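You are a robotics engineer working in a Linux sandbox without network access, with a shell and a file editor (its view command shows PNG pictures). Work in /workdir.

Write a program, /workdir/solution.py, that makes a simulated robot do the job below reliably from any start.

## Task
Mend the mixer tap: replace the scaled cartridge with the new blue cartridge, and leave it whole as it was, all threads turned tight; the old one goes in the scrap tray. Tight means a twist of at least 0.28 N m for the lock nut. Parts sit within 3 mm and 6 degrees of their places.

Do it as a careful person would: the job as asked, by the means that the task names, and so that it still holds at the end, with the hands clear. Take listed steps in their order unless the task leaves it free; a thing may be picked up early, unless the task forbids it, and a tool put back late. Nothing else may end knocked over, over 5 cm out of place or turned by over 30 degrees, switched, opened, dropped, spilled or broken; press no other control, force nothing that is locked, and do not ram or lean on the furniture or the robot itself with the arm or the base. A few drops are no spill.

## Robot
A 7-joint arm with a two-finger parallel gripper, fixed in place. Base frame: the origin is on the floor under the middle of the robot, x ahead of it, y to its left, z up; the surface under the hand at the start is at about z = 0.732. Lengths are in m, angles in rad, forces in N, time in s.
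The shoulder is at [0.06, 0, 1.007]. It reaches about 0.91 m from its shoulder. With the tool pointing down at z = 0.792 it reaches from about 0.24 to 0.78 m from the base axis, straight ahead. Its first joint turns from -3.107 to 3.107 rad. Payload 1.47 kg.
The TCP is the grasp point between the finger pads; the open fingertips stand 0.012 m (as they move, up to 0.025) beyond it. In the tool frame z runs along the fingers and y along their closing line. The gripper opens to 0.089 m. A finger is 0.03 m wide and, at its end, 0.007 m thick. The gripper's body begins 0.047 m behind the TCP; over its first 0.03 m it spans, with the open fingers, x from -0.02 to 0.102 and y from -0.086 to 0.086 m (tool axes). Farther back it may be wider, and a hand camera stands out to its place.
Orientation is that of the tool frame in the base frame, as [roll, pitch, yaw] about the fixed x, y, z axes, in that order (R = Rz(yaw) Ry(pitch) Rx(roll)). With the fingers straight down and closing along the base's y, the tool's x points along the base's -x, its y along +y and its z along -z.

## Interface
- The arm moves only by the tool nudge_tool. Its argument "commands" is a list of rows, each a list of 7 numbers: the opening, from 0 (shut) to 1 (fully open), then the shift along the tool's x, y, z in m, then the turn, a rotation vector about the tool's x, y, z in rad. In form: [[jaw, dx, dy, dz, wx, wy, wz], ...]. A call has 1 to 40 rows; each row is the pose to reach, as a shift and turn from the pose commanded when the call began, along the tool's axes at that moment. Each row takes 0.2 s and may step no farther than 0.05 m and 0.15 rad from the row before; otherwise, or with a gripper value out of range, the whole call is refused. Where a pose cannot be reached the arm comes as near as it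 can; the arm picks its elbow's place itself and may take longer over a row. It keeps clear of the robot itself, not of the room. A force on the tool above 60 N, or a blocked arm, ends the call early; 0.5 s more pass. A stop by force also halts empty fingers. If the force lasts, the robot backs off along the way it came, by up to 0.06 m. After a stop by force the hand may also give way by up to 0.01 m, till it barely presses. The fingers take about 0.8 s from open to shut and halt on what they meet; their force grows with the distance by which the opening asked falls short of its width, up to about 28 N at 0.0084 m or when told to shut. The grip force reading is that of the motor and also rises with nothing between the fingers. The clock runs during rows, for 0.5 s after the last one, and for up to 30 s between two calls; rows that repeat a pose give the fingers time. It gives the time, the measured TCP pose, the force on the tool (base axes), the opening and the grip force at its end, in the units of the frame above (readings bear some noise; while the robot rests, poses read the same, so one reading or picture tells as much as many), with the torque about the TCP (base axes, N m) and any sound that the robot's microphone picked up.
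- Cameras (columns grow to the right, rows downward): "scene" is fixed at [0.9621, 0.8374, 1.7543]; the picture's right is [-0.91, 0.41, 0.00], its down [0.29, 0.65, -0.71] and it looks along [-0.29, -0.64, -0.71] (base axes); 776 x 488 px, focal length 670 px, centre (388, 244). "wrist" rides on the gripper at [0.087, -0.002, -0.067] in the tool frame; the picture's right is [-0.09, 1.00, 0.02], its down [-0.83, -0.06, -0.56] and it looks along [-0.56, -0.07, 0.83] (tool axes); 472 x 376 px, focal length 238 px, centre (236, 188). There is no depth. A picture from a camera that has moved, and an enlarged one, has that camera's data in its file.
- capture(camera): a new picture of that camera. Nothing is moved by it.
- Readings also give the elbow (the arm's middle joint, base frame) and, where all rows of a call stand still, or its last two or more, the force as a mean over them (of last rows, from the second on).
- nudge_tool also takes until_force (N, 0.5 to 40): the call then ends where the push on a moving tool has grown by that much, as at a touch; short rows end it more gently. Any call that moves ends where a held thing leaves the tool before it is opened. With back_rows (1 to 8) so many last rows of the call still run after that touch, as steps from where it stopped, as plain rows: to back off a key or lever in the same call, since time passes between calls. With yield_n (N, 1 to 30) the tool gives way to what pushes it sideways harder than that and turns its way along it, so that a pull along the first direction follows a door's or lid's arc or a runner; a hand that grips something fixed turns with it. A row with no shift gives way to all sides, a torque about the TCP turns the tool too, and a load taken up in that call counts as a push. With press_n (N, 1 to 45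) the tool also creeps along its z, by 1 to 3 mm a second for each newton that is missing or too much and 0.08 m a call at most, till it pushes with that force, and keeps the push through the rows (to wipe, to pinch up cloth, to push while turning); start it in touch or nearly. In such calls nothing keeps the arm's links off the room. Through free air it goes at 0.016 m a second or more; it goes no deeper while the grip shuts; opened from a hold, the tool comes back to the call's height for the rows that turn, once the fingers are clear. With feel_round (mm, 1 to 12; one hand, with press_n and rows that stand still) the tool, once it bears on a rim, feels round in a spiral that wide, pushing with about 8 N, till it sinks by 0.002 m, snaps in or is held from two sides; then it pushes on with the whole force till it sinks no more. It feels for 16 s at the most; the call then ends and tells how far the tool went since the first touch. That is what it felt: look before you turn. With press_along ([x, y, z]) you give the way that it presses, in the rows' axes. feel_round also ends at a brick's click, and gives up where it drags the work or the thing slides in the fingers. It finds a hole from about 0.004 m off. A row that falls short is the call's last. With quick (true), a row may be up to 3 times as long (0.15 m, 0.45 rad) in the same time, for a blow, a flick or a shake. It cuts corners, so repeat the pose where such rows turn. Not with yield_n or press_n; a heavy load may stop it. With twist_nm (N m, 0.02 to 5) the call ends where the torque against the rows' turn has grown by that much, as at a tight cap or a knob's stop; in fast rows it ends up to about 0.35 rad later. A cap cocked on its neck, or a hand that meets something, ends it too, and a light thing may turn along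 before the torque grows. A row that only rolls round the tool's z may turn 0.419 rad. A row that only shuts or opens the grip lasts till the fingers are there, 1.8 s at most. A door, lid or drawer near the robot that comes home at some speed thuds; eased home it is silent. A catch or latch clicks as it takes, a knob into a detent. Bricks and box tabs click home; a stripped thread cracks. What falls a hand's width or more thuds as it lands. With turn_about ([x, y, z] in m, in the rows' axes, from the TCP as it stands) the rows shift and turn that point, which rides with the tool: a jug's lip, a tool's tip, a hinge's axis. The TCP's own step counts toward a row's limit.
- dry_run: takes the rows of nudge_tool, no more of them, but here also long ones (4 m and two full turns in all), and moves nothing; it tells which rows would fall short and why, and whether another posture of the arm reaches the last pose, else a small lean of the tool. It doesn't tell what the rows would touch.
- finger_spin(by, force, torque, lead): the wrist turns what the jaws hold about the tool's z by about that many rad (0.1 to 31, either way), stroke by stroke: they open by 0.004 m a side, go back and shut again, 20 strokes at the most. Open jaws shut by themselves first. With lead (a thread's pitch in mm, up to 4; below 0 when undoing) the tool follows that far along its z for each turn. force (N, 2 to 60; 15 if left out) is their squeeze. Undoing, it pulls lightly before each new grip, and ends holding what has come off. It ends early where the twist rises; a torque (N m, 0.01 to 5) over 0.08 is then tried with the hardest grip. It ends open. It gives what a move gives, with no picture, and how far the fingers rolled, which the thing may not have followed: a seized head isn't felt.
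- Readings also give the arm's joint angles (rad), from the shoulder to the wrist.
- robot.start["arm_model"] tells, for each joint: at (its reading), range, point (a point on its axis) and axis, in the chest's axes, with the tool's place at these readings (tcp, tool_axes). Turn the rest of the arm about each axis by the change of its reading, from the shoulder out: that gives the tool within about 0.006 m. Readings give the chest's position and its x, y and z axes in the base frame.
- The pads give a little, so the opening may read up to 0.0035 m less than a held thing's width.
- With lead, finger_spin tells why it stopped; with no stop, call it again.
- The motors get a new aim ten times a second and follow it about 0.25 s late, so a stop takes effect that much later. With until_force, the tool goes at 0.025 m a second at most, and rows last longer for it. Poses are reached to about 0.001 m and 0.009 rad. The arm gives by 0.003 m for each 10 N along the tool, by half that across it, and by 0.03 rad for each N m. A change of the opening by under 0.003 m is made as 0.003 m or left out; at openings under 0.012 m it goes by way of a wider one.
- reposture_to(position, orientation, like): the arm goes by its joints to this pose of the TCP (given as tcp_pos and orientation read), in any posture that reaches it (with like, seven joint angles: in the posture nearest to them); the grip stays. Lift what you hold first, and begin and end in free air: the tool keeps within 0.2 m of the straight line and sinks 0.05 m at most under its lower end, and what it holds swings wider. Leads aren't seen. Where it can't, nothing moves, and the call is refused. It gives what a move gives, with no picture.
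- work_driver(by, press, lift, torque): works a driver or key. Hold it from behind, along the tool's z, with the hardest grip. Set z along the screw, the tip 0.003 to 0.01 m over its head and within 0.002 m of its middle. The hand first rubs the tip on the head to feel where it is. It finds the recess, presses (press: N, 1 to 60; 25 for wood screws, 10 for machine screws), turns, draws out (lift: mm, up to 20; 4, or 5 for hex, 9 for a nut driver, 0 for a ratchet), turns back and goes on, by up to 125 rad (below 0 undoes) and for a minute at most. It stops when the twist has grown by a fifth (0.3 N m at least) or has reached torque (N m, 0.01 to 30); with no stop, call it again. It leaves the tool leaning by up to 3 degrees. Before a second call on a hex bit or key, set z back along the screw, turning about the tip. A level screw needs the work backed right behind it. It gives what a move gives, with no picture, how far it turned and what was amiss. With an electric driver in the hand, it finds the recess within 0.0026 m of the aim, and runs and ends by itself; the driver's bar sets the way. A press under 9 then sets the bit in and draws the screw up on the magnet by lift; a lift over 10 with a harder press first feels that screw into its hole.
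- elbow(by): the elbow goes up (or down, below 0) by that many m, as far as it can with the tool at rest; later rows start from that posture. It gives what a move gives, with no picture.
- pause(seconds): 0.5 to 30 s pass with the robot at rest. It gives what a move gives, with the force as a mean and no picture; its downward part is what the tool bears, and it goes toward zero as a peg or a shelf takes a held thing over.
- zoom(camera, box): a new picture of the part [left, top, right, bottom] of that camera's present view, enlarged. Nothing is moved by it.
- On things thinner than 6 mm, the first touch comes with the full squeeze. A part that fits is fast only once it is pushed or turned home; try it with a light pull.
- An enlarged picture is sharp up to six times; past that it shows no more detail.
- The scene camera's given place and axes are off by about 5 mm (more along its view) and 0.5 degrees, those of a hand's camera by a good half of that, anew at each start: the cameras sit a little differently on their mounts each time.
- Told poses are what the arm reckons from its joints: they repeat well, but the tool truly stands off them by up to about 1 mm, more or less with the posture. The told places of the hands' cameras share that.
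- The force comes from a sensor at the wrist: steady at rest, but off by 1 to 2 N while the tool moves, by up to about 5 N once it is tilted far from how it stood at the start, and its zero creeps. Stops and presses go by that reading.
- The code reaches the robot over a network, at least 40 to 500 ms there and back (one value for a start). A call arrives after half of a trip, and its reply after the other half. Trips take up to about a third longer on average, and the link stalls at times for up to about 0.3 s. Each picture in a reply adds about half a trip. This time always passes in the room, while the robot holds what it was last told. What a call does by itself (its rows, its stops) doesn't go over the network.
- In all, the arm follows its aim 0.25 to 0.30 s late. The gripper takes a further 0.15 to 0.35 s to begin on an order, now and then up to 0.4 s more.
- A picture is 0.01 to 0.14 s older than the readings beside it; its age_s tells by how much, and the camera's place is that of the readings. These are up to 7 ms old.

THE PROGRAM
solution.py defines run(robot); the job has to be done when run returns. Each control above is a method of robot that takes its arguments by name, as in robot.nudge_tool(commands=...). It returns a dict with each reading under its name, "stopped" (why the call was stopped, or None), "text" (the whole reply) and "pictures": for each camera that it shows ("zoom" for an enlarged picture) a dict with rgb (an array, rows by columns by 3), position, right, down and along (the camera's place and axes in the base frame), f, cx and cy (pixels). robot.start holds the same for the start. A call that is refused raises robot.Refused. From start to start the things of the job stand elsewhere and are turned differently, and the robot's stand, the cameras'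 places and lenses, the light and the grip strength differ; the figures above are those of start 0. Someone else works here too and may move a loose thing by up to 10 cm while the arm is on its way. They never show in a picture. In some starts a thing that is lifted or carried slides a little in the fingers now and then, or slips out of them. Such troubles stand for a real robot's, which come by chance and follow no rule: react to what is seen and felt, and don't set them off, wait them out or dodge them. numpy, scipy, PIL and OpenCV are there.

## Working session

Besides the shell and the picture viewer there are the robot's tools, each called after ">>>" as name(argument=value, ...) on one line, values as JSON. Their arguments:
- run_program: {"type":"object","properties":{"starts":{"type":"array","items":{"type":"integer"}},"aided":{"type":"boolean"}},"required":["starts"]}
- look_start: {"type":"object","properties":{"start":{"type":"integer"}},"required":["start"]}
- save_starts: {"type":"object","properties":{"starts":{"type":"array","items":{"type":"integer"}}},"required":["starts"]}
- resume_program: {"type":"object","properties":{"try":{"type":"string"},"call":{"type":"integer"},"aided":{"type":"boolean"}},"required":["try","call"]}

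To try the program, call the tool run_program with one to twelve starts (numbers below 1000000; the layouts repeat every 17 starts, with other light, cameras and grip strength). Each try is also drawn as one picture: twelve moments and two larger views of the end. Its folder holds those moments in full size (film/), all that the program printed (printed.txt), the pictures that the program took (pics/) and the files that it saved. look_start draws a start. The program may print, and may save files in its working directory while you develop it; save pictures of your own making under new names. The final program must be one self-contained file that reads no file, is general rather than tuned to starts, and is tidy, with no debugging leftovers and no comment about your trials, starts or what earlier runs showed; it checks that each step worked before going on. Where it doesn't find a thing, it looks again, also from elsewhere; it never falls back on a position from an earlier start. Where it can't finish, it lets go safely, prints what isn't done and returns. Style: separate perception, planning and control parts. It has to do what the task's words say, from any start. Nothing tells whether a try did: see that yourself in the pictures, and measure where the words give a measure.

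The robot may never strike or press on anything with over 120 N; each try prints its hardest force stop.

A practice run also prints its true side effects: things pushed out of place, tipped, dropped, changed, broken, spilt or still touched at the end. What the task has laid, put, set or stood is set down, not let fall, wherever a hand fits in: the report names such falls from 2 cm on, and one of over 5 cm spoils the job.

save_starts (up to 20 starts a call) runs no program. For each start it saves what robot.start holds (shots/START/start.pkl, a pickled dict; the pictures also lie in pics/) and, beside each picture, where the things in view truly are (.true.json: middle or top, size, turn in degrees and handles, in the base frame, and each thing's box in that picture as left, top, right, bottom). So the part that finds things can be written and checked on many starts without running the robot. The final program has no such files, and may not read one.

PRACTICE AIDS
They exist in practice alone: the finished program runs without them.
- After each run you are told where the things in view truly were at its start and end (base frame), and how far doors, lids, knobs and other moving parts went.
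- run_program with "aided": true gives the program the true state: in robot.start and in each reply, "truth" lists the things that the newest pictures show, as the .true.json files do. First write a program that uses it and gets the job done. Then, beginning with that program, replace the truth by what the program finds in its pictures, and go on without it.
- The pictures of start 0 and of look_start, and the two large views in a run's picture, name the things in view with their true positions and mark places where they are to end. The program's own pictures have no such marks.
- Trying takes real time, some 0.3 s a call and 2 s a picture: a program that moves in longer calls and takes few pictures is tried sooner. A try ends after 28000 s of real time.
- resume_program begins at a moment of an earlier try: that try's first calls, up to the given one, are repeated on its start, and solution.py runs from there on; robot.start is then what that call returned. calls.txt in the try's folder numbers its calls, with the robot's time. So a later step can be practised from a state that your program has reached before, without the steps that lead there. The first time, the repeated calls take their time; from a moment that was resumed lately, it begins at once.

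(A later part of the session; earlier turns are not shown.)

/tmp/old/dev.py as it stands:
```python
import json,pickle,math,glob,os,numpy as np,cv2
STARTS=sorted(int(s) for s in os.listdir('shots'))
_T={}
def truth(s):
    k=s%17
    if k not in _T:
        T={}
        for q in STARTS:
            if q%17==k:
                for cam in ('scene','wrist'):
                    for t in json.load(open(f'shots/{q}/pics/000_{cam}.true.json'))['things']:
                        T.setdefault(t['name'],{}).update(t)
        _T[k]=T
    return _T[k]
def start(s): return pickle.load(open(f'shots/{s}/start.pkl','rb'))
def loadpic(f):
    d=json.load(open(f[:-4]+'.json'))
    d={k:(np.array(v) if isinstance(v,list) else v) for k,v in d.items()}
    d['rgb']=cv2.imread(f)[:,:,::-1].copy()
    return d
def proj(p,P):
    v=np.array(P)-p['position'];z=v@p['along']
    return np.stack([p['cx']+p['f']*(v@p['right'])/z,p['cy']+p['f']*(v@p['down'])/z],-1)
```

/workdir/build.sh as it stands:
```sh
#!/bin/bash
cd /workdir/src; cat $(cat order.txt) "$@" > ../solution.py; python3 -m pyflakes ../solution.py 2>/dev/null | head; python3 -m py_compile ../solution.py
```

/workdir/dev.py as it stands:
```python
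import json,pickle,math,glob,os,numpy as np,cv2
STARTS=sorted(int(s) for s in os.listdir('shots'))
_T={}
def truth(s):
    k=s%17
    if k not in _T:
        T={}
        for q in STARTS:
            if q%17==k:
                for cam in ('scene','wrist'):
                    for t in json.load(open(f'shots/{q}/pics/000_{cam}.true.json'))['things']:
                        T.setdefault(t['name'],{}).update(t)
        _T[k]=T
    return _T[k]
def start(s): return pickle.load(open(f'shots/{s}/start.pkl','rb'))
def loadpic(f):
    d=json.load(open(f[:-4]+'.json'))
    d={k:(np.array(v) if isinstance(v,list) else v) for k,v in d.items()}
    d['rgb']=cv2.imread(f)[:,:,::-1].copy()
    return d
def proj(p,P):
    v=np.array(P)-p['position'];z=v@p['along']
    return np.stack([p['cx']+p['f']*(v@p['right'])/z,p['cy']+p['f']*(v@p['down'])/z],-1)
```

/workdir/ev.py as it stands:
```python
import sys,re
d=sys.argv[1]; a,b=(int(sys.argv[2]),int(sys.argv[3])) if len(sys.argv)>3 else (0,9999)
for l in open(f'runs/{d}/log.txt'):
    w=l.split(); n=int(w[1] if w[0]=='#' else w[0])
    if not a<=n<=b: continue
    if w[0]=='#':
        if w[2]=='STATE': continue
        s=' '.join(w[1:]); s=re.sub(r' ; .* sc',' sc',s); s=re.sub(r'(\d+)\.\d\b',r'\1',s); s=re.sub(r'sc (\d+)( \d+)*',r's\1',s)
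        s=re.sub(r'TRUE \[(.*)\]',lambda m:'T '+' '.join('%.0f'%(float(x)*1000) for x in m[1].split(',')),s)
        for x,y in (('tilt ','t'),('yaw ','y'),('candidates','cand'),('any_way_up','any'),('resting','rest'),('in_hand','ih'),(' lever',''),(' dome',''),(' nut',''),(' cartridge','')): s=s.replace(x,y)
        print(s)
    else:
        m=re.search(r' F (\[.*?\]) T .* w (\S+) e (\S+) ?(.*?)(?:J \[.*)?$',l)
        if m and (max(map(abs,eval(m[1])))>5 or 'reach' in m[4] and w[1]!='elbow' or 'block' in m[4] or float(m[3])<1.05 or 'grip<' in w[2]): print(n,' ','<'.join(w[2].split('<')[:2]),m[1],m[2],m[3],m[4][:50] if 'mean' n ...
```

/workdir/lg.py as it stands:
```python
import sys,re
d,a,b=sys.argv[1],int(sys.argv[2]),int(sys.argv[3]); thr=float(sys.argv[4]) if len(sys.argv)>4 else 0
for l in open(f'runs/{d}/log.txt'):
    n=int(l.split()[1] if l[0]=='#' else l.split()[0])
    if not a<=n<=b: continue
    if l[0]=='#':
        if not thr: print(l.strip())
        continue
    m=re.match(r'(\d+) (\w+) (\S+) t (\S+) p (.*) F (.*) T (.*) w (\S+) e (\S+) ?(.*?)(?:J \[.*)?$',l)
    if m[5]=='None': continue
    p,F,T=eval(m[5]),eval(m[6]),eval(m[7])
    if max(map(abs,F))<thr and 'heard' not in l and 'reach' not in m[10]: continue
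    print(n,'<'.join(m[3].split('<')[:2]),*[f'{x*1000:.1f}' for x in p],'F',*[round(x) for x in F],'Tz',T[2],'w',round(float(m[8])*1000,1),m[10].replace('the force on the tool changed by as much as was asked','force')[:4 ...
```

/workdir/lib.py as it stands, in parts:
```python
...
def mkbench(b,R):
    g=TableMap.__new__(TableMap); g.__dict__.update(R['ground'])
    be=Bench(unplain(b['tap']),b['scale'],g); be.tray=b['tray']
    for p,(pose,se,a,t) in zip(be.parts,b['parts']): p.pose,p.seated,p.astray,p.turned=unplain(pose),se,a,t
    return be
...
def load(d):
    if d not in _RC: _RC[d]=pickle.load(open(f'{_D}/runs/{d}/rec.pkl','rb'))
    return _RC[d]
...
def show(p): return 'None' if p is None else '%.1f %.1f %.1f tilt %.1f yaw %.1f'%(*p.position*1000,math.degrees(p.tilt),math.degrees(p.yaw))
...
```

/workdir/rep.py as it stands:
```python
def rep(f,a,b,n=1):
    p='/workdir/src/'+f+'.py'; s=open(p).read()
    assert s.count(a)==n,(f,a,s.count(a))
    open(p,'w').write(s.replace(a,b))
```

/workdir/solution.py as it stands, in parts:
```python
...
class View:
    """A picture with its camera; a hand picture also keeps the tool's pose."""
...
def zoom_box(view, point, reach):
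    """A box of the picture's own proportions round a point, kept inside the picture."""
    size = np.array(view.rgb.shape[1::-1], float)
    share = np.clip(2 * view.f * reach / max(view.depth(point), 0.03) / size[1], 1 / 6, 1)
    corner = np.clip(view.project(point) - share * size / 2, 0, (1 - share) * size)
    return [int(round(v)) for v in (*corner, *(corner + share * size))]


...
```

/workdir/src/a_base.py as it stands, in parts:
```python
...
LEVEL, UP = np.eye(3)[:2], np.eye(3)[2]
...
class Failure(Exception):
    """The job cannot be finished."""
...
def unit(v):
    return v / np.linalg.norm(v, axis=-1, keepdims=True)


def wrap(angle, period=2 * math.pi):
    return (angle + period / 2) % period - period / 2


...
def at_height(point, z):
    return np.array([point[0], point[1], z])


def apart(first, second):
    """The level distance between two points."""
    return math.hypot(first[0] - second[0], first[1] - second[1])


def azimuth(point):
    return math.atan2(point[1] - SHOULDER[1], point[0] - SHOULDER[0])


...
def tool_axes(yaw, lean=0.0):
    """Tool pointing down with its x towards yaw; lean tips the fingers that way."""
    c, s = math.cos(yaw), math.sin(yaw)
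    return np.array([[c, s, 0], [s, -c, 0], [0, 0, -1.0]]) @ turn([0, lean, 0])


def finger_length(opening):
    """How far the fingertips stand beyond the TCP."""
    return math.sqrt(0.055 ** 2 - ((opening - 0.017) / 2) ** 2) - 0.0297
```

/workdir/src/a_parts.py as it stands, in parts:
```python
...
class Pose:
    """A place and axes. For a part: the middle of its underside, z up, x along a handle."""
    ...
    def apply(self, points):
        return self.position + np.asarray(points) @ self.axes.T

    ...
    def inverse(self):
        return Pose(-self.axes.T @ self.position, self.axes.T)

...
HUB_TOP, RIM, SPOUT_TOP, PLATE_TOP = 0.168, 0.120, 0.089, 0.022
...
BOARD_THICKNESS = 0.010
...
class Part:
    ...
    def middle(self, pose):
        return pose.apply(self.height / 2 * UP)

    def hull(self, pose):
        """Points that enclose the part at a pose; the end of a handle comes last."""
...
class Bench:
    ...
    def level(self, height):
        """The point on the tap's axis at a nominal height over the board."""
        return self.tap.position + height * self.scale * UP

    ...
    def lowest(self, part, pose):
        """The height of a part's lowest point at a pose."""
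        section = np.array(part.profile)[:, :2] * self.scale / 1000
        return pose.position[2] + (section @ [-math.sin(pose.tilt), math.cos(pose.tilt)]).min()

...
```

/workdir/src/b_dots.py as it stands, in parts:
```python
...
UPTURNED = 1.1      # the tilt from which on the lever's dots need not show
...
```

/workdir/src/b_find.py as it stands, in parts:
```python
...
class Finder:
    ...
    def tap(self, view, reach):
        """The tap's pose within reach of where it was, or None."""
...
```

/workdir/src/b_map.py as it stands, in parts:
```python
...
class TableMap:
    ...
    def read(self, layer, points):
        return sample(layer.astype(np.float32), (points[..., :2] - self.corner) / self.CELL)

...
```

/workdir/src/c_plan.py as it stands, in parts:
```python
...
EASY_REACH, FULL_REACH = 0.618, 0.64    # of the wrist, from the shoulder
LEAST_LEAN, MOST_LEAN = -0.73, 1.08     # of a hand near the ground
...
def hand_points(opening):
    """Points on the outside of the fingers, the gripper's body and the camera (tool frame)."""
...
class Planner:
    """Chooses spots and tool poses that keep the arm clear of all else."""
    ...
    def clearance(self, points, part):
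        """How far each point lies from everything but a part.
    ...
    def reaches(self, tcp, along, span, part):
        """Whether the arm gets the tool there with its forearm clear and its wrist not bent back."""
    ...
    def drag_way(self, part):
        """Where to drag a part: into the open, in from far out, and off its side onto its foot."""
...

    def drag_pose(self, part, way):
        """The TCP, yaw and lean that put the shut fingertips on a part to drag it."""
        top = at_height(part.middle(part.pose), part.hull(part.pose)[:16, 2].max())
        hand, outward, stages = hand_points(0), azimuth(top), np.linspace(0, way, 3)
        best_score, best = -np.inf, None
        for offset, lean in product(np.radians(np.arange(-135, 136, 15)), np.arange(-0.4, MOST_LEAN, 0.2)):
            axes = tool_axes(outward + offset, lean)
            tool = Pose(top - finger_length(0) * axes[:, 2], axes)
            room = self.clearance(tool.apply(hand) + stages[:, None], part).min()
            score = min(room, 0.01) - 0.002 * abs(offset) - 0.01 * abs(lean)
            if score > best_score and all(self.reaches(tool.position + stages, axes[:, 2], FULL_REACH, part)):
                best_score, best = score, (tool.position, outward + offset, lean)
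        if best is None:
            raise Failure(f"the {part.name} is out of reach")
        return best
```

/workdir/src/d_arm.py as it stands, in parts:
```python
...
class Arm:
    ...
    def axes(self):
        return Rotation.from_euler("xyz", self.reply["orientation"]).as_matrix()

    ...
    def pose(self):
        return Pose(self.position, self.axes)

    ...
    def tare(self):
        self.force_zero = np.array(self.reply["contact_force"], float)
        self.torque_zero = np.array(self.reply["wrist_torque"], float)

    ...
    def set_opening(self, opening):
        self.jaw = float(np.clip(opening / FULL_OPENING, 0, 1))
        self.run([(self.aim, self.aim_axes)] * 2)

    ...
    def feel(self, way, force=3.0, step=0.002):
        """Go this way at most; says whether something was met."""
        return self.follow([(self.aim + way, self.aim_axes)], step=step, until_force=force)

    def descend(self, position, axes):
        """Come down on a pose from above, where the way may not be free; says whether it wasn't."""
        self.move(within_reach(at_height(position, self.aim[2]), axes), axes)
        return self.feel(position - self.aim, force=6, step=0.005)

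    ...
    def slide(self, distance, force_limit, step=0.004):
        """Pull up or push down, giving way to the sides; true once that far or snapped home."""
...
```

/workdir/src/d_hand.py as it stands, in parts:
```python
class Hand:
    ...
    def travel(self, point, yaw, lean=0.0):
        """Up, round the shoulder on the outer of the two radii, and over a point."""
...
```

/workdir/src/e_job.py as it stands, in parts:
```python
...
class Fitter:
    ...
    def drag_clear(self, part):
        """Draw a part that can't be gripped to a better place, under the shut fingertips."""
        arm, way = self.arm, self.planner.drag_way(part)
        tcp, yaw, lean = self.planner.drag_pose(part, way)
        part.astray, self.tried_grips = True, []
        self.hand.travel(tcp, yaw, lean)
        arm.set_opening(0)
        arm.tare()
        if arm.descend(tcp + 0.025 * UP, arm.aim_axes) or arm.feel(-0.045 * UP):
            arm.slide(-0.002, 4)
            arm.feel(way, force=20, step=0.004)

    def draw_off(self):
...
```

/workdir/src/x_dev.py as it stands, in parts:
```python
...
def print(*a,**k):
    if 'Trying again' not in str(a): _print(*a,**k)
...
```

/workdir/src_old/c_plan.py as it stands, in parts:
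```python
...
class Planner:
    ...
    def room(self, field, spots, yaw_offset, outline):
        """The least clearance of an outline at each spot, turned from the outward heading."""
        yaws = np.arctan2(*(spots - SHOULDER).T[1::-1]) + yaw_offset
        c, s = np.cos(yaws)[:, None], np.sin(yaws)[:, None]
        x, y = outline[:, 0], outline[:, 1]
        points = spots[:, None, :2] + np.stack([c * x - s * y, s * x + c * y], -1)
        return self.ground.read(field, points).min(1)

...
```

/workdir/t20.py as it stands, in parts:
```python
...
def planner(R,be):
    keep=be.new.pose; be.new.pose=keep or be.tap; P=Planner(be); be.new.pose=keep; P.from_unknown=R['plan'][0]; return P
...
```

```bash
cd /workdir && python3 - <<'E'
from rep import rep
rep('b_find','''        bench, lowest = self.bench, self.bench.lowest(part, pose)
        if pose.tilt < 0.3 or apart(part.middle(pose), bench.tap.position) > 0.022:
            return lowest > bench.level(-2 * BOARD_THICKNESS)[2]
        upturned_lever = part is bench.lever and pose.tilt > UPTURNED
        return lowest > bench.level(HUB_TOP if upturned_lever else RIM - 0.008)[2]
''','''        bench = self.bench
        if apart(part.middle(pose), bench.tap.position) > 0.022:
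            floor = -2 * BOARD_THICKNESS
        elif part is bench.lever and pose.tilt > UPTURNED:
            floor = HUB_TOP
        else:
            floor = max(part.seat / bench.scale - 0.012, (RIM - 0.008) * (pose.tilt > 0.3))
        return bench.lowest(part, pose) > bench.level(floor)[2]
''')
rep('c_plan','''        score = room.mean(0) + room[-1] - 0.1 * np.maximum(out - 0.72, 0) - 0.1 * ways @ part.pose.axes[:, 2]
        return ways[score.argmax()]
''','''        footwards = -(0.3 if part.handle else 0.1) * ways @ part.pose.axes[:, 2]
        return ways[np.argmax(room.mean(0) + room[-1] + footwards - 0.1 * np.maximum(out - 0.72, 0))]
''')
rep('c_plan','''        top = at_height(part.middle(part.pose), part.hull(part.pose)[:16, 2].max())
''','''        top = at_height(part.middle(part.pose), part.hull(part.pose)[:16, 2].max())
        if part.handle and part.pose.tilt < 0.3:
            top += 0.7 * part.radius * unit(way)
''')
E
python3 mkres.py 067_start424:@67:1 067_start429:@504:1
```

```text
067_start424 call 67
067_start429 call 504
```

>>> resume_program(try="067_start424", call=67, aided=true)

```text
start 424: the program ran to its end; ended at 496 s after 137 calls; force stops 0; side effects: none; picture: runs/073_start424/film.png
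truly, at the start (base frame, m): blue cartridge middle [0.366, 0.657, 0.776], turned -77.0 degrees; cover dome middle [0.469, 0.497, 0.854], turned -139.0 degrees; tap lever middle [0.448, 0.521, 0.877], turned -139.0 degrees; scrap tray top [0.581, 0.294, 0.741], turned 27.0 degrees
truly, at the end (base frame, m): blue cartridge middle [0.366, 0.657, 0.776], turned -77.0 degrees; cover dome middle [0.469, 0.497, 0.854], turned -140.0 degrees; tap lever middle [0.458, 0.585, 0.771], turned 176.0 degrees; scaled cartridge middle [0.469, 0.497, 0.842], turned -139.0 degrees; scrap tray top [0.581, 0.294, 0.741], turned 27.0 degrees; mixer tap middle [0.45, 0.519, 0.791], turned -139.0 degrees; mixer tap leaflet middle [0.313, 0.331, 0.86], turned 132.0 degrees; green work board middle [0.495, 0.527, 0.732], turned 129.0 degrees; scrap tray middle [0.581, 0.294, 0.748], turned 27.0 degrees
86 mishap: the fingers did not get round the lever 
94 mishap: the fingers did not get round the lever 
104 mishap: the lever lay where the fingers could not take it 
124 mishap: the fingers did not get round the lever 
132 mishap: the fingers did not get round the lever 
143 mishap: the lever lay where the fingers could not take it 
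163 mishap: the fingers did not get round the lever 
171 mishap: the fingers did not get round the lever 
182 mishap: the lever lay where the fingers could not take it 
Stopped: the fingers did not get round the lever. Not done: take off the lever.
```

>>> resume_program(try="067_start429", call=504, aided=true)

```text
start 429: the program ran to its end; ended at 963 s after 107 calls; force stops 0; side effects: none; picture: runs/074_start429/film.png
truly, at the start (base frame, m): blue cartridge middle [0.291, 0.612, 0.785], turned 106.0 degrees; cover dome middle [0.446, 0.447, 0.864], turned -147.0 degrees; tap lever middle [0.429, 0.473, 0.887], turned -147.0 degrees; scrap tray top [0.545, 0.249, 0.751], turned -84.0 degrees; mixer tap middle [0.43, 0.472, 0.8], turned -147.0 degrees; mixer tap leaflet middle [0.206, 0.385, 0.87], turned 124.0 degrees; scrap tray middle [0.545, 0.249, 0.757], turned -84.0 degrees; green work board middle [0.472, 0.467, 0.742], turned 124.0 degrees
truly, at the end (base frame, m): cover dome middle [0.446, 0.447, 0.864], turned -147.0 degrees; tap lever middle [0.429, 0.473, 0.887], turned -147.0 degrees; scaled cartridge middle [0.545, 0.249, 0.789], turned 117.0 degrees; scrap tray top [0.545, 0.249, 0.751], turned -84.0 degrees; mixer tap middle [0.43, 0.471, 0.8], turned -147.0 degrees; green work board middle [0.472, 0.467, 0.742], turned 124.0 degrees; scrap tray middle [0.545, 0.249, 0.757], turned -84.0 degrees; mixer tap leaflet middle [0.206, 0.385, 0.87], turned 124.0 degrees
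527 mishap: the lever lay where the fingers could not take it 
Stopped: test over. Not done: push on the lever.
```

```bash
cd /workdir && python3 lg.py 073_start424 96 105; cat > t44.py <<'E'
from lib import *
d='073_start424'
R=load(d); st=[s for s in R['states'] if s['n']==96][0]; be=mkbench(st['bench'],R); P=Planner(be); L=be.lever
T=be.tap.inverse(); print(show(T*L.pose),be.scale)
w=P.drag_way(L); print(T.axes@w); tcp,yaw,lean=P.drag_pose(L,w); print(T.apply(tcp),math.degrees(yaw-be.tap.yaw),lean)
print(P.clearance(Pose(tcp,tool_axes(yaw,lean)).apply(hand_points(0)),L).round(3))
E
python3 t44.py
```

```text
96 rise<back_out 455.5 546.0 927.6 F -1 2 0 Tz -0.06 w 52.8  
# 96 STATE 0
# 96 approach lever [60.  0.  0.]
97 sweep<travel 460.8 563.4 928.2 F 1 1 0 Tz -0.03 w 52.8  
98 set_opening<drag_clear 460.8 563.5 927.9 F 1 1 0 Tz -0.03 w 0.0  
99 descend<drag_clear 460.8 563.5 927.9 F 0 1 0 Tz -0.03 w 0.0  
100 feel<descend 460.8 562.8 829.7 F 0 1 0 Tz -0.04 w 0.0  
101 feel<drag_clear 460.6 563.1 828.2 F 0 1 0 Tz -0.03 w 0.0 stopped in row 3: force; the commanded p
102 slide<drag_clear 460.4 563.2 828.0 F 2 1 2 Tz 0.02 w 0.0  
103 slide<drag_clear 460.5 563.4 827.9 F 0 0 4 Tz -0.04 w 0.0  
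104 feel<drag_clear 488.2 591.3 825.1 F 0 1 0 Tz -0.03 w 0.0  
# 104 MISHAP the lever lay where the fingers could not take it
105 back_out<transfer 488.3 591.1 835.0 F 1 1 0 Tz -0.05 w 0.0  
51.6 -26.6 22.3 tilt 0.3 yaw -44.3 0.8910672598167105
[ 0.0031 -0.0399  0.    ]
[ 0.0552 -0.0366  0.068 ] -121.19423287872752 0.20000000000000007
[ 0.016  0.019  0.02   0.02   0.025  0.032  0.016  0.012  0.006 -0.001  0.012  0.009  0.025  0.025  0.033  0.032  0.038  0.038  0.025  0.025  0.018  0.012  0.007  0.002  0.028  0.028  0.044  0.045
  0.05   0.051  0.028  0.028  0.031  0.024  0.009  0.002  0.069  0.053  0.029  0.094  0.071  0.053  0.112  0.093  0.079  0.052  0.056  0.101  0.022  0.05   0.099  0.004  0.043  0.092  0.033  0.047
  0.085  0.054  0.073  0.088  0.057  0.093  0.101  0.064  0.095  0.104  0.071  0.079  0.099]
```

```bash
cd /workdir && python3 - <<'E'
from rep import rep
rep('c_plan','''        top = at_height(part.middle(part.pose), part.hull(part.pose)[:16, 2].max())
        if part.handle and part.pose.tilt < 0.3:
            top += 0.7 * part.radius * unit(way)
''','''        hull = part.hull(part.pose)
        top = at_height(part.middle(part.pose), hull[:16, 2].max())
        if part.handle and part.pose.tilt < 0.3:
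            foremost = at_height(hull[np.argmax(hull @ way)], top[2])
            top += 0.6 * (foremost - top)
''')
E
python3 t44.py; python3 mkres.py 067_start424:@67:1
```

```text
51.6 -26.6 22.3 tilt 0.3 yaw -44.3 0.8910672598167105
[ 0.0031 -0.0399  0.    ]
[ 0.0821 -0.0612  0.068 ] -74.31704985981743 0.20000000000000007
[0.022 0.022 0.032 0.027 0.019 0.032 0.022 0.022 0.038 0.038 0.039 0.037 0.025 0.025 0.041 0.041 0.034 0.035 0.025 0.025 0.041 0.052 0.053 0.051 0.028 0.028 0.044 0.055 0.048 0.045 0.028 0.028 0.044
 0.063 0.067 0.065 0.075 0.082 0.09  0.092 0.109 0.109 0.112 0.115 0.115 0.081 0.1   0.101 0.077 0.073 0.099 0.044 0.043 0.092 0.018 0.036 0.085 0.042 0.047 0.082 0.057 0.077 0.085 0.064 0.103 0.106
 0.071 0.111 0.111]
067_start424 call 67
```

>>> resume_program(try="067_start424", call=67, aided=true)

```text
start 424: the program ran to its end; ended at 516 s after 140 calls; force stops 0; side effects: none; picture: runs/075_start424/film.png
truly, at the start (base frame, m): blue cartridge middle [0.366, 0.657, 0.776], turned -77.0 degrees; cover dome middle [0.469, 0.497, 0.854], turned -139.0 degrees; tap lever middle [0.448, 0.521, 0.877], turned -139.0 degrees; scrap tray top [0.581, 0.294, 0.741], turned 27.0 degrees
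truly, at the end (base frame, m): blue cartridge middle [0.366, 0.657, 0.776], turned -77.0 degrees; cover dome middle [0.469, 0.496, 0.854], turned -140.0 degrees; tap lever middle [0.464, 0.581, 0.771], turned 159.0 degrees; scaled cartridge middle [0.469, 0.497, 0.842], turned -140.0 degrees; scrap tray top [0.581, 0.294, 0.741], turned 27.0 degrees; mixer tap middle [0.45, 0.519, 0.791], turned -140.0 degrees; mixer tap leaflet middle [0.313, 0.331, 0.86], turned 132.0 degrees; green work board middle [0.495, 0.527, 0.732], turned 129.0 degrees; scrap tray middle [0.581, 0.294, 0.748], turned 27.0 degrees
86 mishap: the fingers did not get round the lever 
94 mishap: the fingers did not get round the lever 
106 mishap: the lever lay where the fingers could not take it 
126 mishap: the fingers did not get round the lever 
134 mishap: the fingers did not get round the lever 
145 mishap: the lever lay where the fingers could not take it 
165 mishap: the fingers did not get round the lever 
173 mishap: the fingers did not get round the lever 
182 mishap: the lever lay where the fingers could not take it 
Stopped: the fingers did not get round the lever. Not done: take off the lever.
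```

```bash
cd /workdir && grep drag_clear runs/075_start424/log.txt | cut -d' ' -f1,3,7-13 | grep -v "set_open\| descend<"; python3 ev.py 075_start424 100 185 | grep "any\|approach"
```

```text
97 sweep<travel<drag_clear<reach_for [0.4629, 0.5993, 0.9275] F [0.1, 1.1, 0.1]
100 feel<descend<drag_clear<reach_for [0.4619, 0.5992, 0.8299] F [0.0, 1.0, 0.0]
101 feel<drag_clear<reach_for<take [0.4619, 0.5997, 0.8025] F [-0.2, 1.2, 0.8]
102 slide<drag_clear<reach_for<take [0.4621, 0.5995, 0.8026] F [-0.6, 0.2, 3.8]
103 slide<drag_clear<reach_for<take [0.4619, 0.5993, 0.8027] F [0.8, 2.0, 3.9]
104 slide<drag_clear<reach_for<take [0.4619, 0.5993, 0.8027] F [0.8, 1.8, 3.9]
105 slide<drag_clear<reach_for<take [0.462, 0.5994, 0.8026] F [-1.5, -0.7, 6.0]
106 feel<drag_clear<reach_for<take [0.49, 0.6277, 0.7987] F [-0.2, 1.2, -0.1]
137 sweep<travel<drag_clear<reach_for [0.4667, 0.5986, 0.9278] F [0.0, 1.7, -0.6]
140 feel<descend<drag_clear<reach_for [0.4671, 0.5982, 0.8299] F [-0.1, 1.3, -0.3]
141 feel<drag_clear<reach_for<take [0.4676, 0.5989, 0.8024] F [0.1, 1.5, 0.3]
142 slide<drag_clear<reach_for<take [0.4679, 0.5987, 0.8024] F [-0.1, 1.0, 3.0]
143 slide<drag_clear<reach_for<take [0.4677, 0.5986, 0.8025] F [0.7, 2.1, 3.8]
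144 slide<drag_clear<reach_for<take [0.4677, 0.5986, 0.8024] F [-0.6, 1.4, 4.9]
145 feel<drag_clear<reach_for<take [0.495, 0.6266, 0.7986] F [0.0, 1.8, -0.3]
176 sweep<travel<drag_clear<reach_for [0.4681, 0.5939, 0.929] F [0.9, 1.4, 0.3]
179 feel<descend<drag_clear<reach_for [0.4661, 0.5948, 0.8287] F [0.5, 1.6, -0.1]
180 feel<drag_clear<reach_for<take [0.4662, 0.5952, 0.8038] F [0.5, 1.9, 0.1]
181 slide<drag_clear<reach_for<take [0.4664, 0.5949, 0.8035] F [0.0, 0.8, 3.9]
182 feel<drag_clear<reach_for<take [0.4941, 0.623, 0.8012] F [0.4, 1.6, -0.2]
116 any None s48 T 461 584 771 t0
120 any 455 554 762 t4 y79 s32 T 461 584 771 t0
120 approach [25. 0. 0.]
128 approach [27. 25. 0.]
136 approach [-3. 0. 0.]
155 any None s48 T 463 584 771 t0
159 any 456 555 761 t5 y75 s33 T 463 584 771 t0
159 approach [21. 0. 0.]
167 approach [-6. 0. 0.]
175 approach [50. 0. 0.]
```

```bash
cd /workdir && python3 - <<'E'
from rep import rep
rep('c_plan','''        footwards = -(0.3 if part.handle else 0.1) * ways @ part.pose.axes[:, 2]
        return ways[np.argmax(room.mean(0) + room[-1] + footwards - 0.1 * np.maximum(out - 0.72, 0))]
''','''        ahead, _, axis = part.pose.axes.T
        favoured = 0.2 * max(axis[2], 0) * ahead - 0.3 * axis if part.handle else -0.1 * axis
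        return ways[np.argmax(room.mean(0) + room[-1] + ways @ favoured - 0.1 * np.maximum(out - 0.72, 0))]
''')
rep('c_plan','"""Where to drag a part: into the open, in from far out, and off its side onto its foot."""','"""Where to drag a part: into the open, in from far out, handle first, and onto its foot."""')
E
python3 t44.py | head -3; python3 mkres.py 067_start424:@67:1
```

```text
51.6 -26.6 22.3 tilt 0.3 yaw -44.3 0.8910672598167105
[ 0.0227 -0.033   0.    ]
[ 0.0821 -0.0612  0.068 ] -74.31704985981743 0.20000000000000007
067_start424 call 67
```

>>> resume_program(try="067_start424", call=67, aided=true)

```text
start 424: the program ran to its end; ended at 598 s after 158 calls; force stops 0; side effects: none; picture: runs/076_start424/film.png
truly, at the start (base frame, m): blue cartridge middle [0.366, 0.657, 0.776], turned -77.0 degrees; cover dome middle [0.469, 0.497, 0.854], turned -139.0 degrees; tap lever middle [0.448, 0.521, 0.877], turned -139.0 degrees; scrap tray top [0.581, 0.294, 0.741], turned 27.0 degrees
truly, at the end (base frame, m): blue cartridge middle [0.366, 0.657, 0.776], turned -77.0 degrees; cover dome middle [0.469, 0.497, 0.854], turned -139.0 degrees; tap lever middle [0.459, 0.582, 0.771], turned 168.0 degrees; scaled cartridge middle [0.469, 0.497, 0.842], turned -139.0 degrees; scrap tray top [0.581, 0.294, 0.741], turned 27.0 degrees; mixer tap middle [0.45, 0.519, 0.791], turned -139.0 degrees; green work board middle [0.495, 0.527, 0.732], turned 129.0 degrees; mixer tap leaflet middle [0.313, 0.331, 0.86], turned 132.0 degrees; scrap tray middle [0.581, 0.294, 0.748], turned 27.0 degrees
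86 mishap: the fingers did not get round the lever 
94 mishap: the fingers did not get round the lever 
103 mishap: the lever lay where the fingers could not take it 
123 mishap: the fingers did not get round the lever 
131 mishap: the fingers did not get round the lever 
142 mishap: the lever lay where the fingers could not take it 
162 mishap: the fingers did not get round the lever 
172 mishap: the fingers did not get round the lever 
185 mishap: the lever lay where the fingers could not take it 
Stopped: the fingers did not get round the lever. Not done: take off the lever.
```

```bash
cd /workdir && python3 - <<'E'
from rep import rep
rep('c_plan','''        ahead, _, axis = part.pose.axes.T
        favoured = 0.2 * max(axis[2], 0) * ahead - 0.3 * axis if part.handle else -0.1 * axis
        return ways[np.argmax(room.mean(0) + room[-1] + ways @ favoured - 0.1 * np.maximum(out - 0.72, 0))]
''','''        footwards = -(0.3 if part.handle else 0.1) * ways @ part.pose.axes[:, 2]
        return ways[np.argmax(room.mean(0) + room[-1] + footwards - 0.1 * np.maximum(out - 0.72, 0))]
''')
rep('c_plan','in from far out, handle first, and onto its foot."""','in from far out, and off its side onto its foot."""')
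s=open('src/c_plan.py').read(); s=s[:s.index('    def drag_pose')]+'''    def drag_pose(self, part, way):
        """The TCP, yaw, lean and opening for dragging a part: by its handle, or by its top."""
        pose, outward = part.pose, azimuth(part.pose.position)
        if part.handle and abs(pose.axes[2, 1]) < 0.5:
            tips = pose.apply([0.6 * part.handle, 0, 0.4 * part.height * (1 + (pose.tilt > UPTURNED))])
            opening, offsets = 0.03, wrap(pose.yaw - outward + np.array([0, math.pi]))
        else:
            tips = at_height(part.middle(pose), part.hull(pose)[:16, 2].max())
            opening, offsets = 0.0, np.radians(np.arange(-135, 136, 15))
        hand, stages = hand_points(opening), np.linspace(0, way, 3)
        best_score, best = -np.inf, None
        for offset, lean in product(offsets[abs(offsets) < 2.8], np.arange(-0.4, MOST_LEAN, 0.2)):
            axes = tool_axes(outward + offset, lean)
            tcp = tips - finger_length(opening) * axes[:, 2]
            room = self.clearance(Pose(tcp, axes).apply(hand) + stages[:, None], part).min()
            score = min(room, 0.01) - 0.002 * abs(offset) - 0.01 * abs(lean)
            if score > best_score and self.reaches(tcp + stages, axes[:, 2], FULL_REACH, part).all():
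                best_score, best = score, (tcp, outward + offset, lean, opening)
        if best is None:
            raise Failure(f"the {part.name} is out of reach")
        return best
'''
open('src/c_plan.py','w').write(s)
rep('e_job','''        """Draw a part that can't be gripped to a better place, under the shut fingertips."""
        arm, way = self.arm, self.planner.drag_way(part)
        tcp, yaw, lean = self.planner.drag_pose(part, way)
        part.astray, self.tried_grips = True, []
        self.hand.travel(tcp, yaw, lean)
        arm.set_opening(0)
        arm.tare()
        if arm.descend(tcp + 0.025 * UP, arm.aim_axes) or arm.feel(-0.045 * UP):
            arm.slide(-0.002, 4)
            arm.feel(way, force=20, step=0.004)
''','''        """Draw a part that can't be taken as it lies to a better place."""
        arm, way = self.arm, self.planner.drag_way(part)
        tcp, yaw, lean, opening = self.planner.drag_pose(part, way)
        part.astray, self.tried_grips = True, []
        self.hand.travel(tcp, yaw, lean)
        arm.set_opening(opening)
        arm.tare()
        if opening:
            arm.descend(tcp, arm.aim_axes)
            arm.set_opening(0)
        elif arm.descend(tcp + 0.025 * UP, arm.aim_axes) or arm.feel(-0.045 * UP):
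            arm.slide(-0.002, 4)
        arm.feel(way, force=20, step=0.004)
        arm.set_opening(opening)
''')
E
python3 mkres.py 067_start424:@67:1; grep -l "DROP lever" runs/0[56]*/log.txt | while read f; do echo $f $(grep "DROP lever" $f | sed 's/.*->//') $(grep -c "lever lay where" $f); done
```

```text
067_start424 call 67
runs/059_start413/log.txt [111. 105. 12.] tilt 0 0
runs/059_start414/log.txt [87. 52. 25.] tilt 15 0
runs/059_start415/log.txt [91. 50. 35.] tilt 151 0
runs/059_start416/log.txt [-59. -15. 22.] tilt 11 [-117. -59. 13.] tilt 0 0
runs/059_start419/log.txt [ 10. -123. 17.] tilt 90 0
runs/059_start420/log.txt [-138. -62. 12.] tilt 0 0
runs/067_start421/log.txt [146. 0. 17.] tilt 90 1
runs/067_start424/log.txt [ 73. -49. 34.] tilt 0 2
runs/067_start426/log.txt [-53. -67. 12.] tilt 179 [-392. 191. 2.] tilt 0 0
runs/067_start429/log.txt [ 34. -103. 16.] tilt 90 5
```

>>> resume_program(try="067_start424", call=67, aided=true)

```text
start 424: the program ran to its end; ended at 464 s after 127 calls; force stops 0; side effects: none; picture: runs/077_start424/film.png
truly, at the start (base frame, m): blue cartridge middle [0.366, 0.657, 0.776], turned -77.0 degrees; cover dome middle [0.469, 0.497, 0.854], turned -139.0 degrees; tap lever middle [0.448, 0.521, 0.877], turned -139.0 degrees; scrap tray top [0.581, 0.294, 0.741], turned 27.0 degrees
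truly, at the end (base frame, m): blue cartridge middle [0.366, 0.657, 0.776], turned -77.0 degrees; cover dome middle [0.469, 0.497, 0.854], turned -140.0 degrees; tap lever middle [0.455, 0.585, 0.771], turned -177.0 degrees; scaled cartridge middle [0.469, 0.497, 0.842], turned -139.0 degrees; scrap tray top [0.581, 0.294, 0.741], turned 27.0 degrees; mixer tap middle [0.45, 0.519, 0.791], turned -139.0 degrees; mixer tap leaflet middle [0.313, 0.331, 0.86], turned 132.0 degrees; green work board middle [0.495, 0.527, 0.732], turned 129.0 degrees; scrap tray middle [0.581, 0.294, 0.748], turned 27.0 degrees
86 mishap: the fingers did not get round the lever 
94 mishap: the fingers did not get round the lever 
103 mishap: the lever lay where the fingers could not take it 
123 mishap: the fingers did not get round the lever 
131 mishap: the fingers did not get round the lever 
140 mishap: the lever lay where the fingers could not take it 
156 mishap: the fingers did not get round the lever 
164 mishap: the fingers did not get round the lever 
173 mishap: the lever lay where the fingers could not take it 
Stopped: the fingers did not get round the lever. Not done: take off the lever.
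```

```bash
cd /workdir && ls runs | tail -3 && python3 lg.py 077_start424 96 106; python3 lg.py 077_start424 133 142; sed -n '/def drag_way/,$p' src/c_plan.py; sed -n '/def drag_clear/,/def draw_off/p' src/e_job.py
```

```text
075_start424
076_start424
077_start424
96 rise<back_out 455.0 547.6 927.8 F -1 2 0 Tz -0.09 w 52.8  
# 96 STATE 0
# 96 approach lever [60.  0.  0.]
97 sweep<travel 458.0 594.8 928.7 F -1 2 0 Tz -0.06 w 52.8  
98 set_opening<drag_clear 457.6 594.3 927.7 F -1 2 0 Tz -0.05 w 29.7  
99 descend<drag_clear 457.6 594.3 927.7 F -1 2 0 Tz -0.07 w 29.7  
100 feel<descend 458.8 595.0 809.5 F -1 2 1 Tz -0.09 w 29.7 stopped in row 27: force; the commanded 
101 set_opening<drag_clear 458.7 595.0 809.6 F -1 2 1 Tz -0.05 w 0.0  
102 feel<drag_clear 487.0 623.0 809.7 F -1 2 0 Tz -0.06 w 0.0  
103 set_opening<drag_clear 486.9 622.9 809.4 F -1 2 0 Tz -0.06 w 30.1  
# 103 MISHAP the lever lay where the fingers could not take it
104 back_out<transfer 486.8 622.4 819.4 F -1 2 0 Tz -0.07 w 30.1  
105 rise<back_out 487.0 622.4 928.5 F -1 2 0 Tz -0.07 w 30.1  
# 105 STATE 0
106 set_opening<find 486.6 622.8 928.5 F -1 2 0 Tz -0.08 w 88.9  
133 rise<back_out 456.0 547.0 928.1 F -1 2 0 Tz -0.09 w 52.8  
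# 133 STATE 0
# 133 approach lever [7. 0. 0.]
134 sweep<travel 455.3 594.1 927.1 F -1 2 1 Tz -0.08 w 52.8  
135 set_opening<drag_clear 455.7 594.9 928.0 F -1 2 0 Tz -0.06 w 30.1  
136 descend<drag_clear 455.7 594.9 928.1 F -1 2 0 Tz -0.07 w 30.1  
137 feel<descend 455.4 594.6 809.9 F -1 2 1 Tz -0.1 w 30.1 stopped in row 26: force; the commanded 
138 set_opening<drag_clear 455.4 594.7 810.0 F -1 2 0 Tz -0.07 w 0.0  
139 feel<drag_clear 483.6 622.9 809.8 F -1 2 0 Tz -0.07 w 0.0  
140 set_opening<drag_clear 483.7 622.9 810.0 F -1 2 0 Tz -0.07 w 30.1  
# 140 MISHAP the lever lay where the fingers could not take it
141 back_out<transfer 483.6 622.6 820.3 F -1 2 0 Tz -0.06 w 30.1  
142 rise<back_out 483.4 623.1 928.3 F -1 2 0 Tz -0.06 w 30.1  
# 142 STATE 0
    def drag_way(self, part):
        """Where to drag a part: into the open, in from far out, and off its side onto its foot."""
        ways = np.array([far * heading(k * math.tau / 24) for far in (0.04, 0.015) for k in range(24)])
        swept = part.hull(part.pose) + 0.012 * UP + np.linspace(0, ways, 9)[:, :, None]
        out = np.linalg.norm((part.pose.position + ways - SHOULDER)[:, :2], axis=1)
        room = np.minimum(self.clearance(swept, part).min(-1), 0.012)
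        footwards = -(0.3 if part.handle else 0.1) * ways @ part.pose.axes[:, 2]
        return ways[np.argmax(room.mean(0) + room[-1] + footwards - 0.1 * np.maximum(out - 0.72, 0))]

    def drag_pose(self, part, way):
        """The TCP, yaw, lean and opening for dragging a part: by its handle, or by its top."""
        pose, outward = part.pose, azimuth(part.pose.position)
        if part.handle and abs(pose.axes[2, 1]) < 0.5:
            tips = pose.apply([0.6 * part.handle, 0, 0.4 * part.height * (1 + (pose.tilt > UPTURNED))])
            opening, offsets = 0.03, wrap(pose.yaw - outward + np.array([0, math.pi]))
        else:
            tips = at_height(part.middle(pose), part.hull(pose)[:16, 2].max())
            opening, offsets = 0.0, np.radians(np.arange(-135, 136, 15))
        hand, stages = hand_points(opening), np.linspace(0, way, 3)
        best_score, best = -np.inf, None
        for offset, lean in product(offsets[abs(offsets) < 2.8], np.arange(-0.4, MOST_LEAN, 0.2)):
            axes = tool_axes(outward + offset, lean)
            tcp = tips - finger_length(opening) * axes[:, 2]
            room = self.clearance(Pose(tcp, axes).apply(hand) + stages[:, None], part).min()
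            score = min(room, 0.01) - 0.002 * abs(offset) - 0.01 * abs(lean)
            if score > best_score and self.reaches(tcp + stages, axes[:, 2], FULL_REACH, part).all():
                best_score, best = score, (tcp, outward + offset, lean, opening)
        if best is None:
            raise Failure(f"the {part.name} is out of reach")
        return best
    def drag_clear(self, part):
        """Draw a part that can't be taken as it lies to a better place."""
        arm, way = self.arm, self.planner.drag_way(part)
        tcp, yaw, lean, opening = self.planner.drag_pose(part, way)
        part.astray, self.tried_grips = True, []
        self.hand.travel(tcp, yaw, lean)
        arm.set_opening(opening)
        arm.tare()
        if opening:
            arm.descend(tcp, arm.aim_axes)
            arm.set_opening(0)
        elif arm.descend(tcp + 0.025 * UP, arm.aim_axes) or arm.feel(-0.045 * UP):
            arm.slide(-0.002, 4)
        arm.feel(way, force=20, step=0.004)
        arm.set_opening(opening)

    def draw_off(self):
```

```bash
cd /workdir && ./build.sh && cat >> solution.py <<'E'

def run(robot):
    r=robot.pause(seconds=0.5); print(r['tcp_pos'],r['orientation'],r['contact_force'])
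    v=View(robot.capture(camera='scene')['pictures']['scene'])
    z=robot.zoom(camera='scene',box=zoom_box(v,np.array(r['tcp_pos'])+[0,-.03,.03],0.11))['pictures']['zoom']['rgb']
    w=robot.capture(camera='wrist')['pictures']['wrist']['rgb']
    z=np.asarray(z,np.uint8); w=cv2.resize(np.asarray(w,np.uint8),(612,len(z)))
    cv2.imwrite('touch.png',np.hstack([z,w])[:,:,::-1])
E
grep -n "" runs/077_start424/calls.txt | sed -n '98,104p'
```

```text
98:98 197.2 s nudge_tool
99:99 198.1 s nudge_tool
100:100 204.1 s nudge_tool
101:101 205.7 s nudge_tool
102:102 208.8 s nudge_tool
103:103 210.5 s nudge_tool
104:104 211.7 s nudge_tool
```

>>> resume_program(try="077_start424", call=100, aided=true)

```text
start 424: the program ran to its end; ended at 206 s after 4 calls; force stops 0; side effects: none; picture: runs/078_start424/film.png
truly, at the start (base frame, m): blue cartridge middle [0.366, 0.657, 0.776], turned -77.0 degrees; cover dome middle [0.469, 0.497, 0.854], turned -139.0 degrees; tap lever middle [0.448, 0.521, 0.877], turned -139.0 degrees; scrap tray top [0.581, 0.294, 0.741], turned 27.0 degrees
truly, at the end (base frame, m): blue cartridge middle [0.366, 0.657, 0.776], turned -77.0 degrees; tap lever middle [0.458, 0.585, 0.771], turned 176.0 degrees; scrap tray top [0.581, 0.294, 0.741], turned 27.0 degrees; mixer tap middle [0.45, 0.519, 0.791], turned -139.0 degrees; green work board middle [0.495, 0.527, 0.732], turned 129.0 degrees; mixer tap leaflet middle [0.313, 0.331, 0.86], turned 132.0 degrees; scrap tray middle [0.581, 0.294, 0.748], turned 27.0 degrees
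[0.4587, 0.5948, 0.8099] [-3.142, -0.4, 1.505] [-0.7, 1.7, 0.6]
```

View /workdir/runs/078_start424/touch.png

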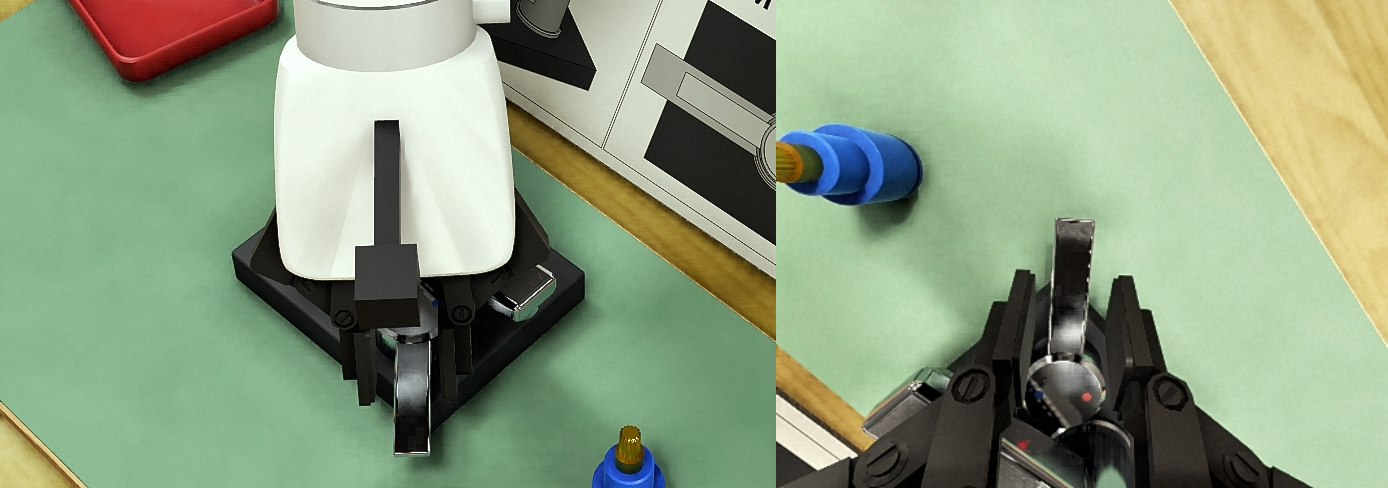

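```bash
cd /workdir && python3 - <<'E'
from rep import rep
rep('c_plan','''            tips = pose.apply([0.6 * part.handle, 0, 0.4 * part.height * (1 + (pose.tilt > UPTURNED))])
''','''            tips = pose.apply([0.88 * part.handle, 0, 0.75 * part.height]) - 0.006 * UP
''')
E
python3 mkres.py 067_start424:@67:1
```

```text
067_start424 call 67
```

>>> resume_program(try="067_start424", call=67, aided=true)

```text
start 424: the program ran to its end; ended at 357 s after 104 calls; force stops 0; side effects: none; picture: runs/079_start424/film.png
truly, at the start (base frame, m): blue cartridge middle [0.366, 0.657, 0.776], turned -77.0 degrees; cover dome middle [0.469, 0.497, 0.854], turned -139.0 degrees; tap lever middle [0.448, 0.521, 0.877], turned -139.0 degrees; scrap tray top [0.581, 0.294, 0.741], turned 27.0 degrees
truly, at the end (base frame, m): blue cartridge middle [0.366, 0.657, 0.776], turned -77.0 degrees; cover dome middle [0.469, 0.497, 0.854], turned -139.0 degrees; tap lever middle [0.453, 0.404, 0.749], turned -137.0 degrees; scaled cartridge middle [0.469, 0.497, 0.842], turned -139.0 degrees; scrap tray top [0.581, 0.294, 0.741], turned 27.0 degrees; mixer tap middle [0.45, 0.519, 0.791], turned -139.0 degrees; mixer tap leaflet middle [0.313, 0.331, 0.86], turned 132.0 degrees; green work board middle [0.495, 0.527, 0.732], turned 129.0 degrees; scrap tray middle [0.581, 0.294, 0.748], turned 27.0 degrees
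86 mishap: the fingers did not get round the lever 
94 mishap: the fingers did not get round the lever 
103 mishap: the lever lay where the fingers could not take it 
122 mishap: the fingers did not get round the lever 
Stopped: test over. Not done: take off the lever.
```

```bash
cd /workdir && ./build.sh z_run.py && cp solution.py final_080.py && wc -l solution.py && awk 'length>110{print FNR": "length}' solution.py; grep -n -i "truth\|pickle\|open(\|imwrite\|debug\|spy\|start [0-9]" solution.py; grep -n "print(\|  # " solution.py; tail -5 solution.py; ls runs | grep -c "start5[0-9][0-9]"
```

```text
2136 solution.py
154:    radius: float           # of its widest round
157:    grip_height: float      # of the fingertips over its foot
158:    seat: float             # height of its foot over the board when it is in place
159:    entry: float            # the same, just before it meets the tap
160:    handle: float = 0.0     # its length from the axis
161:    pose: Pose = None       # None while it is in the hand
162:    seated: bool = True     # it is in its place in the tap
163:    astray: bool = False    # it has to be looked for
164:    turned: float = 0.0     # its yaw on the tap
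235:UPTURNED = 1.1      # the tilt from which on the lever's dots need not show
846:EASY_REACH, FULL_REACH = 0.618, 0.64    # of the wrist, from the shoulder
847:LEAST_LEAN, MOST_LEAN = -0.73, 1.08     # of a hand near the ground
848:EASY_LEAN = 0.45                        # of a hand on its way
1136:STEADY_PUSH = 34    # N
1315:            # A growing upright load bends the arm outwards or inwards.
1638:STROKE = math.radians(300)      # of the wrist, on the lock nut
1639:LIGHT_PULL = 6.5                # N; well under what lifts the tap
1642:BESIDE_STEM = 0.0245            # from the tap's axis to shut fingers that press on the dome
1664:                print(f"Trying again: {mishap}.")
1690:    # Taking a part
1856:    # Setting a part down
1924:    # Putting a part into the tap
2036:            arm.slide(-0.002, force)    # so that the tap does not turn along on the board
2129:            print("The tap is mended.")
2131:            print(f"Stopped: {trouble}. Not done: {'; '.join(step[0] for step in left)}.")
        self.withdraw()


def run(robot):
    Job(robot).run()
0
```

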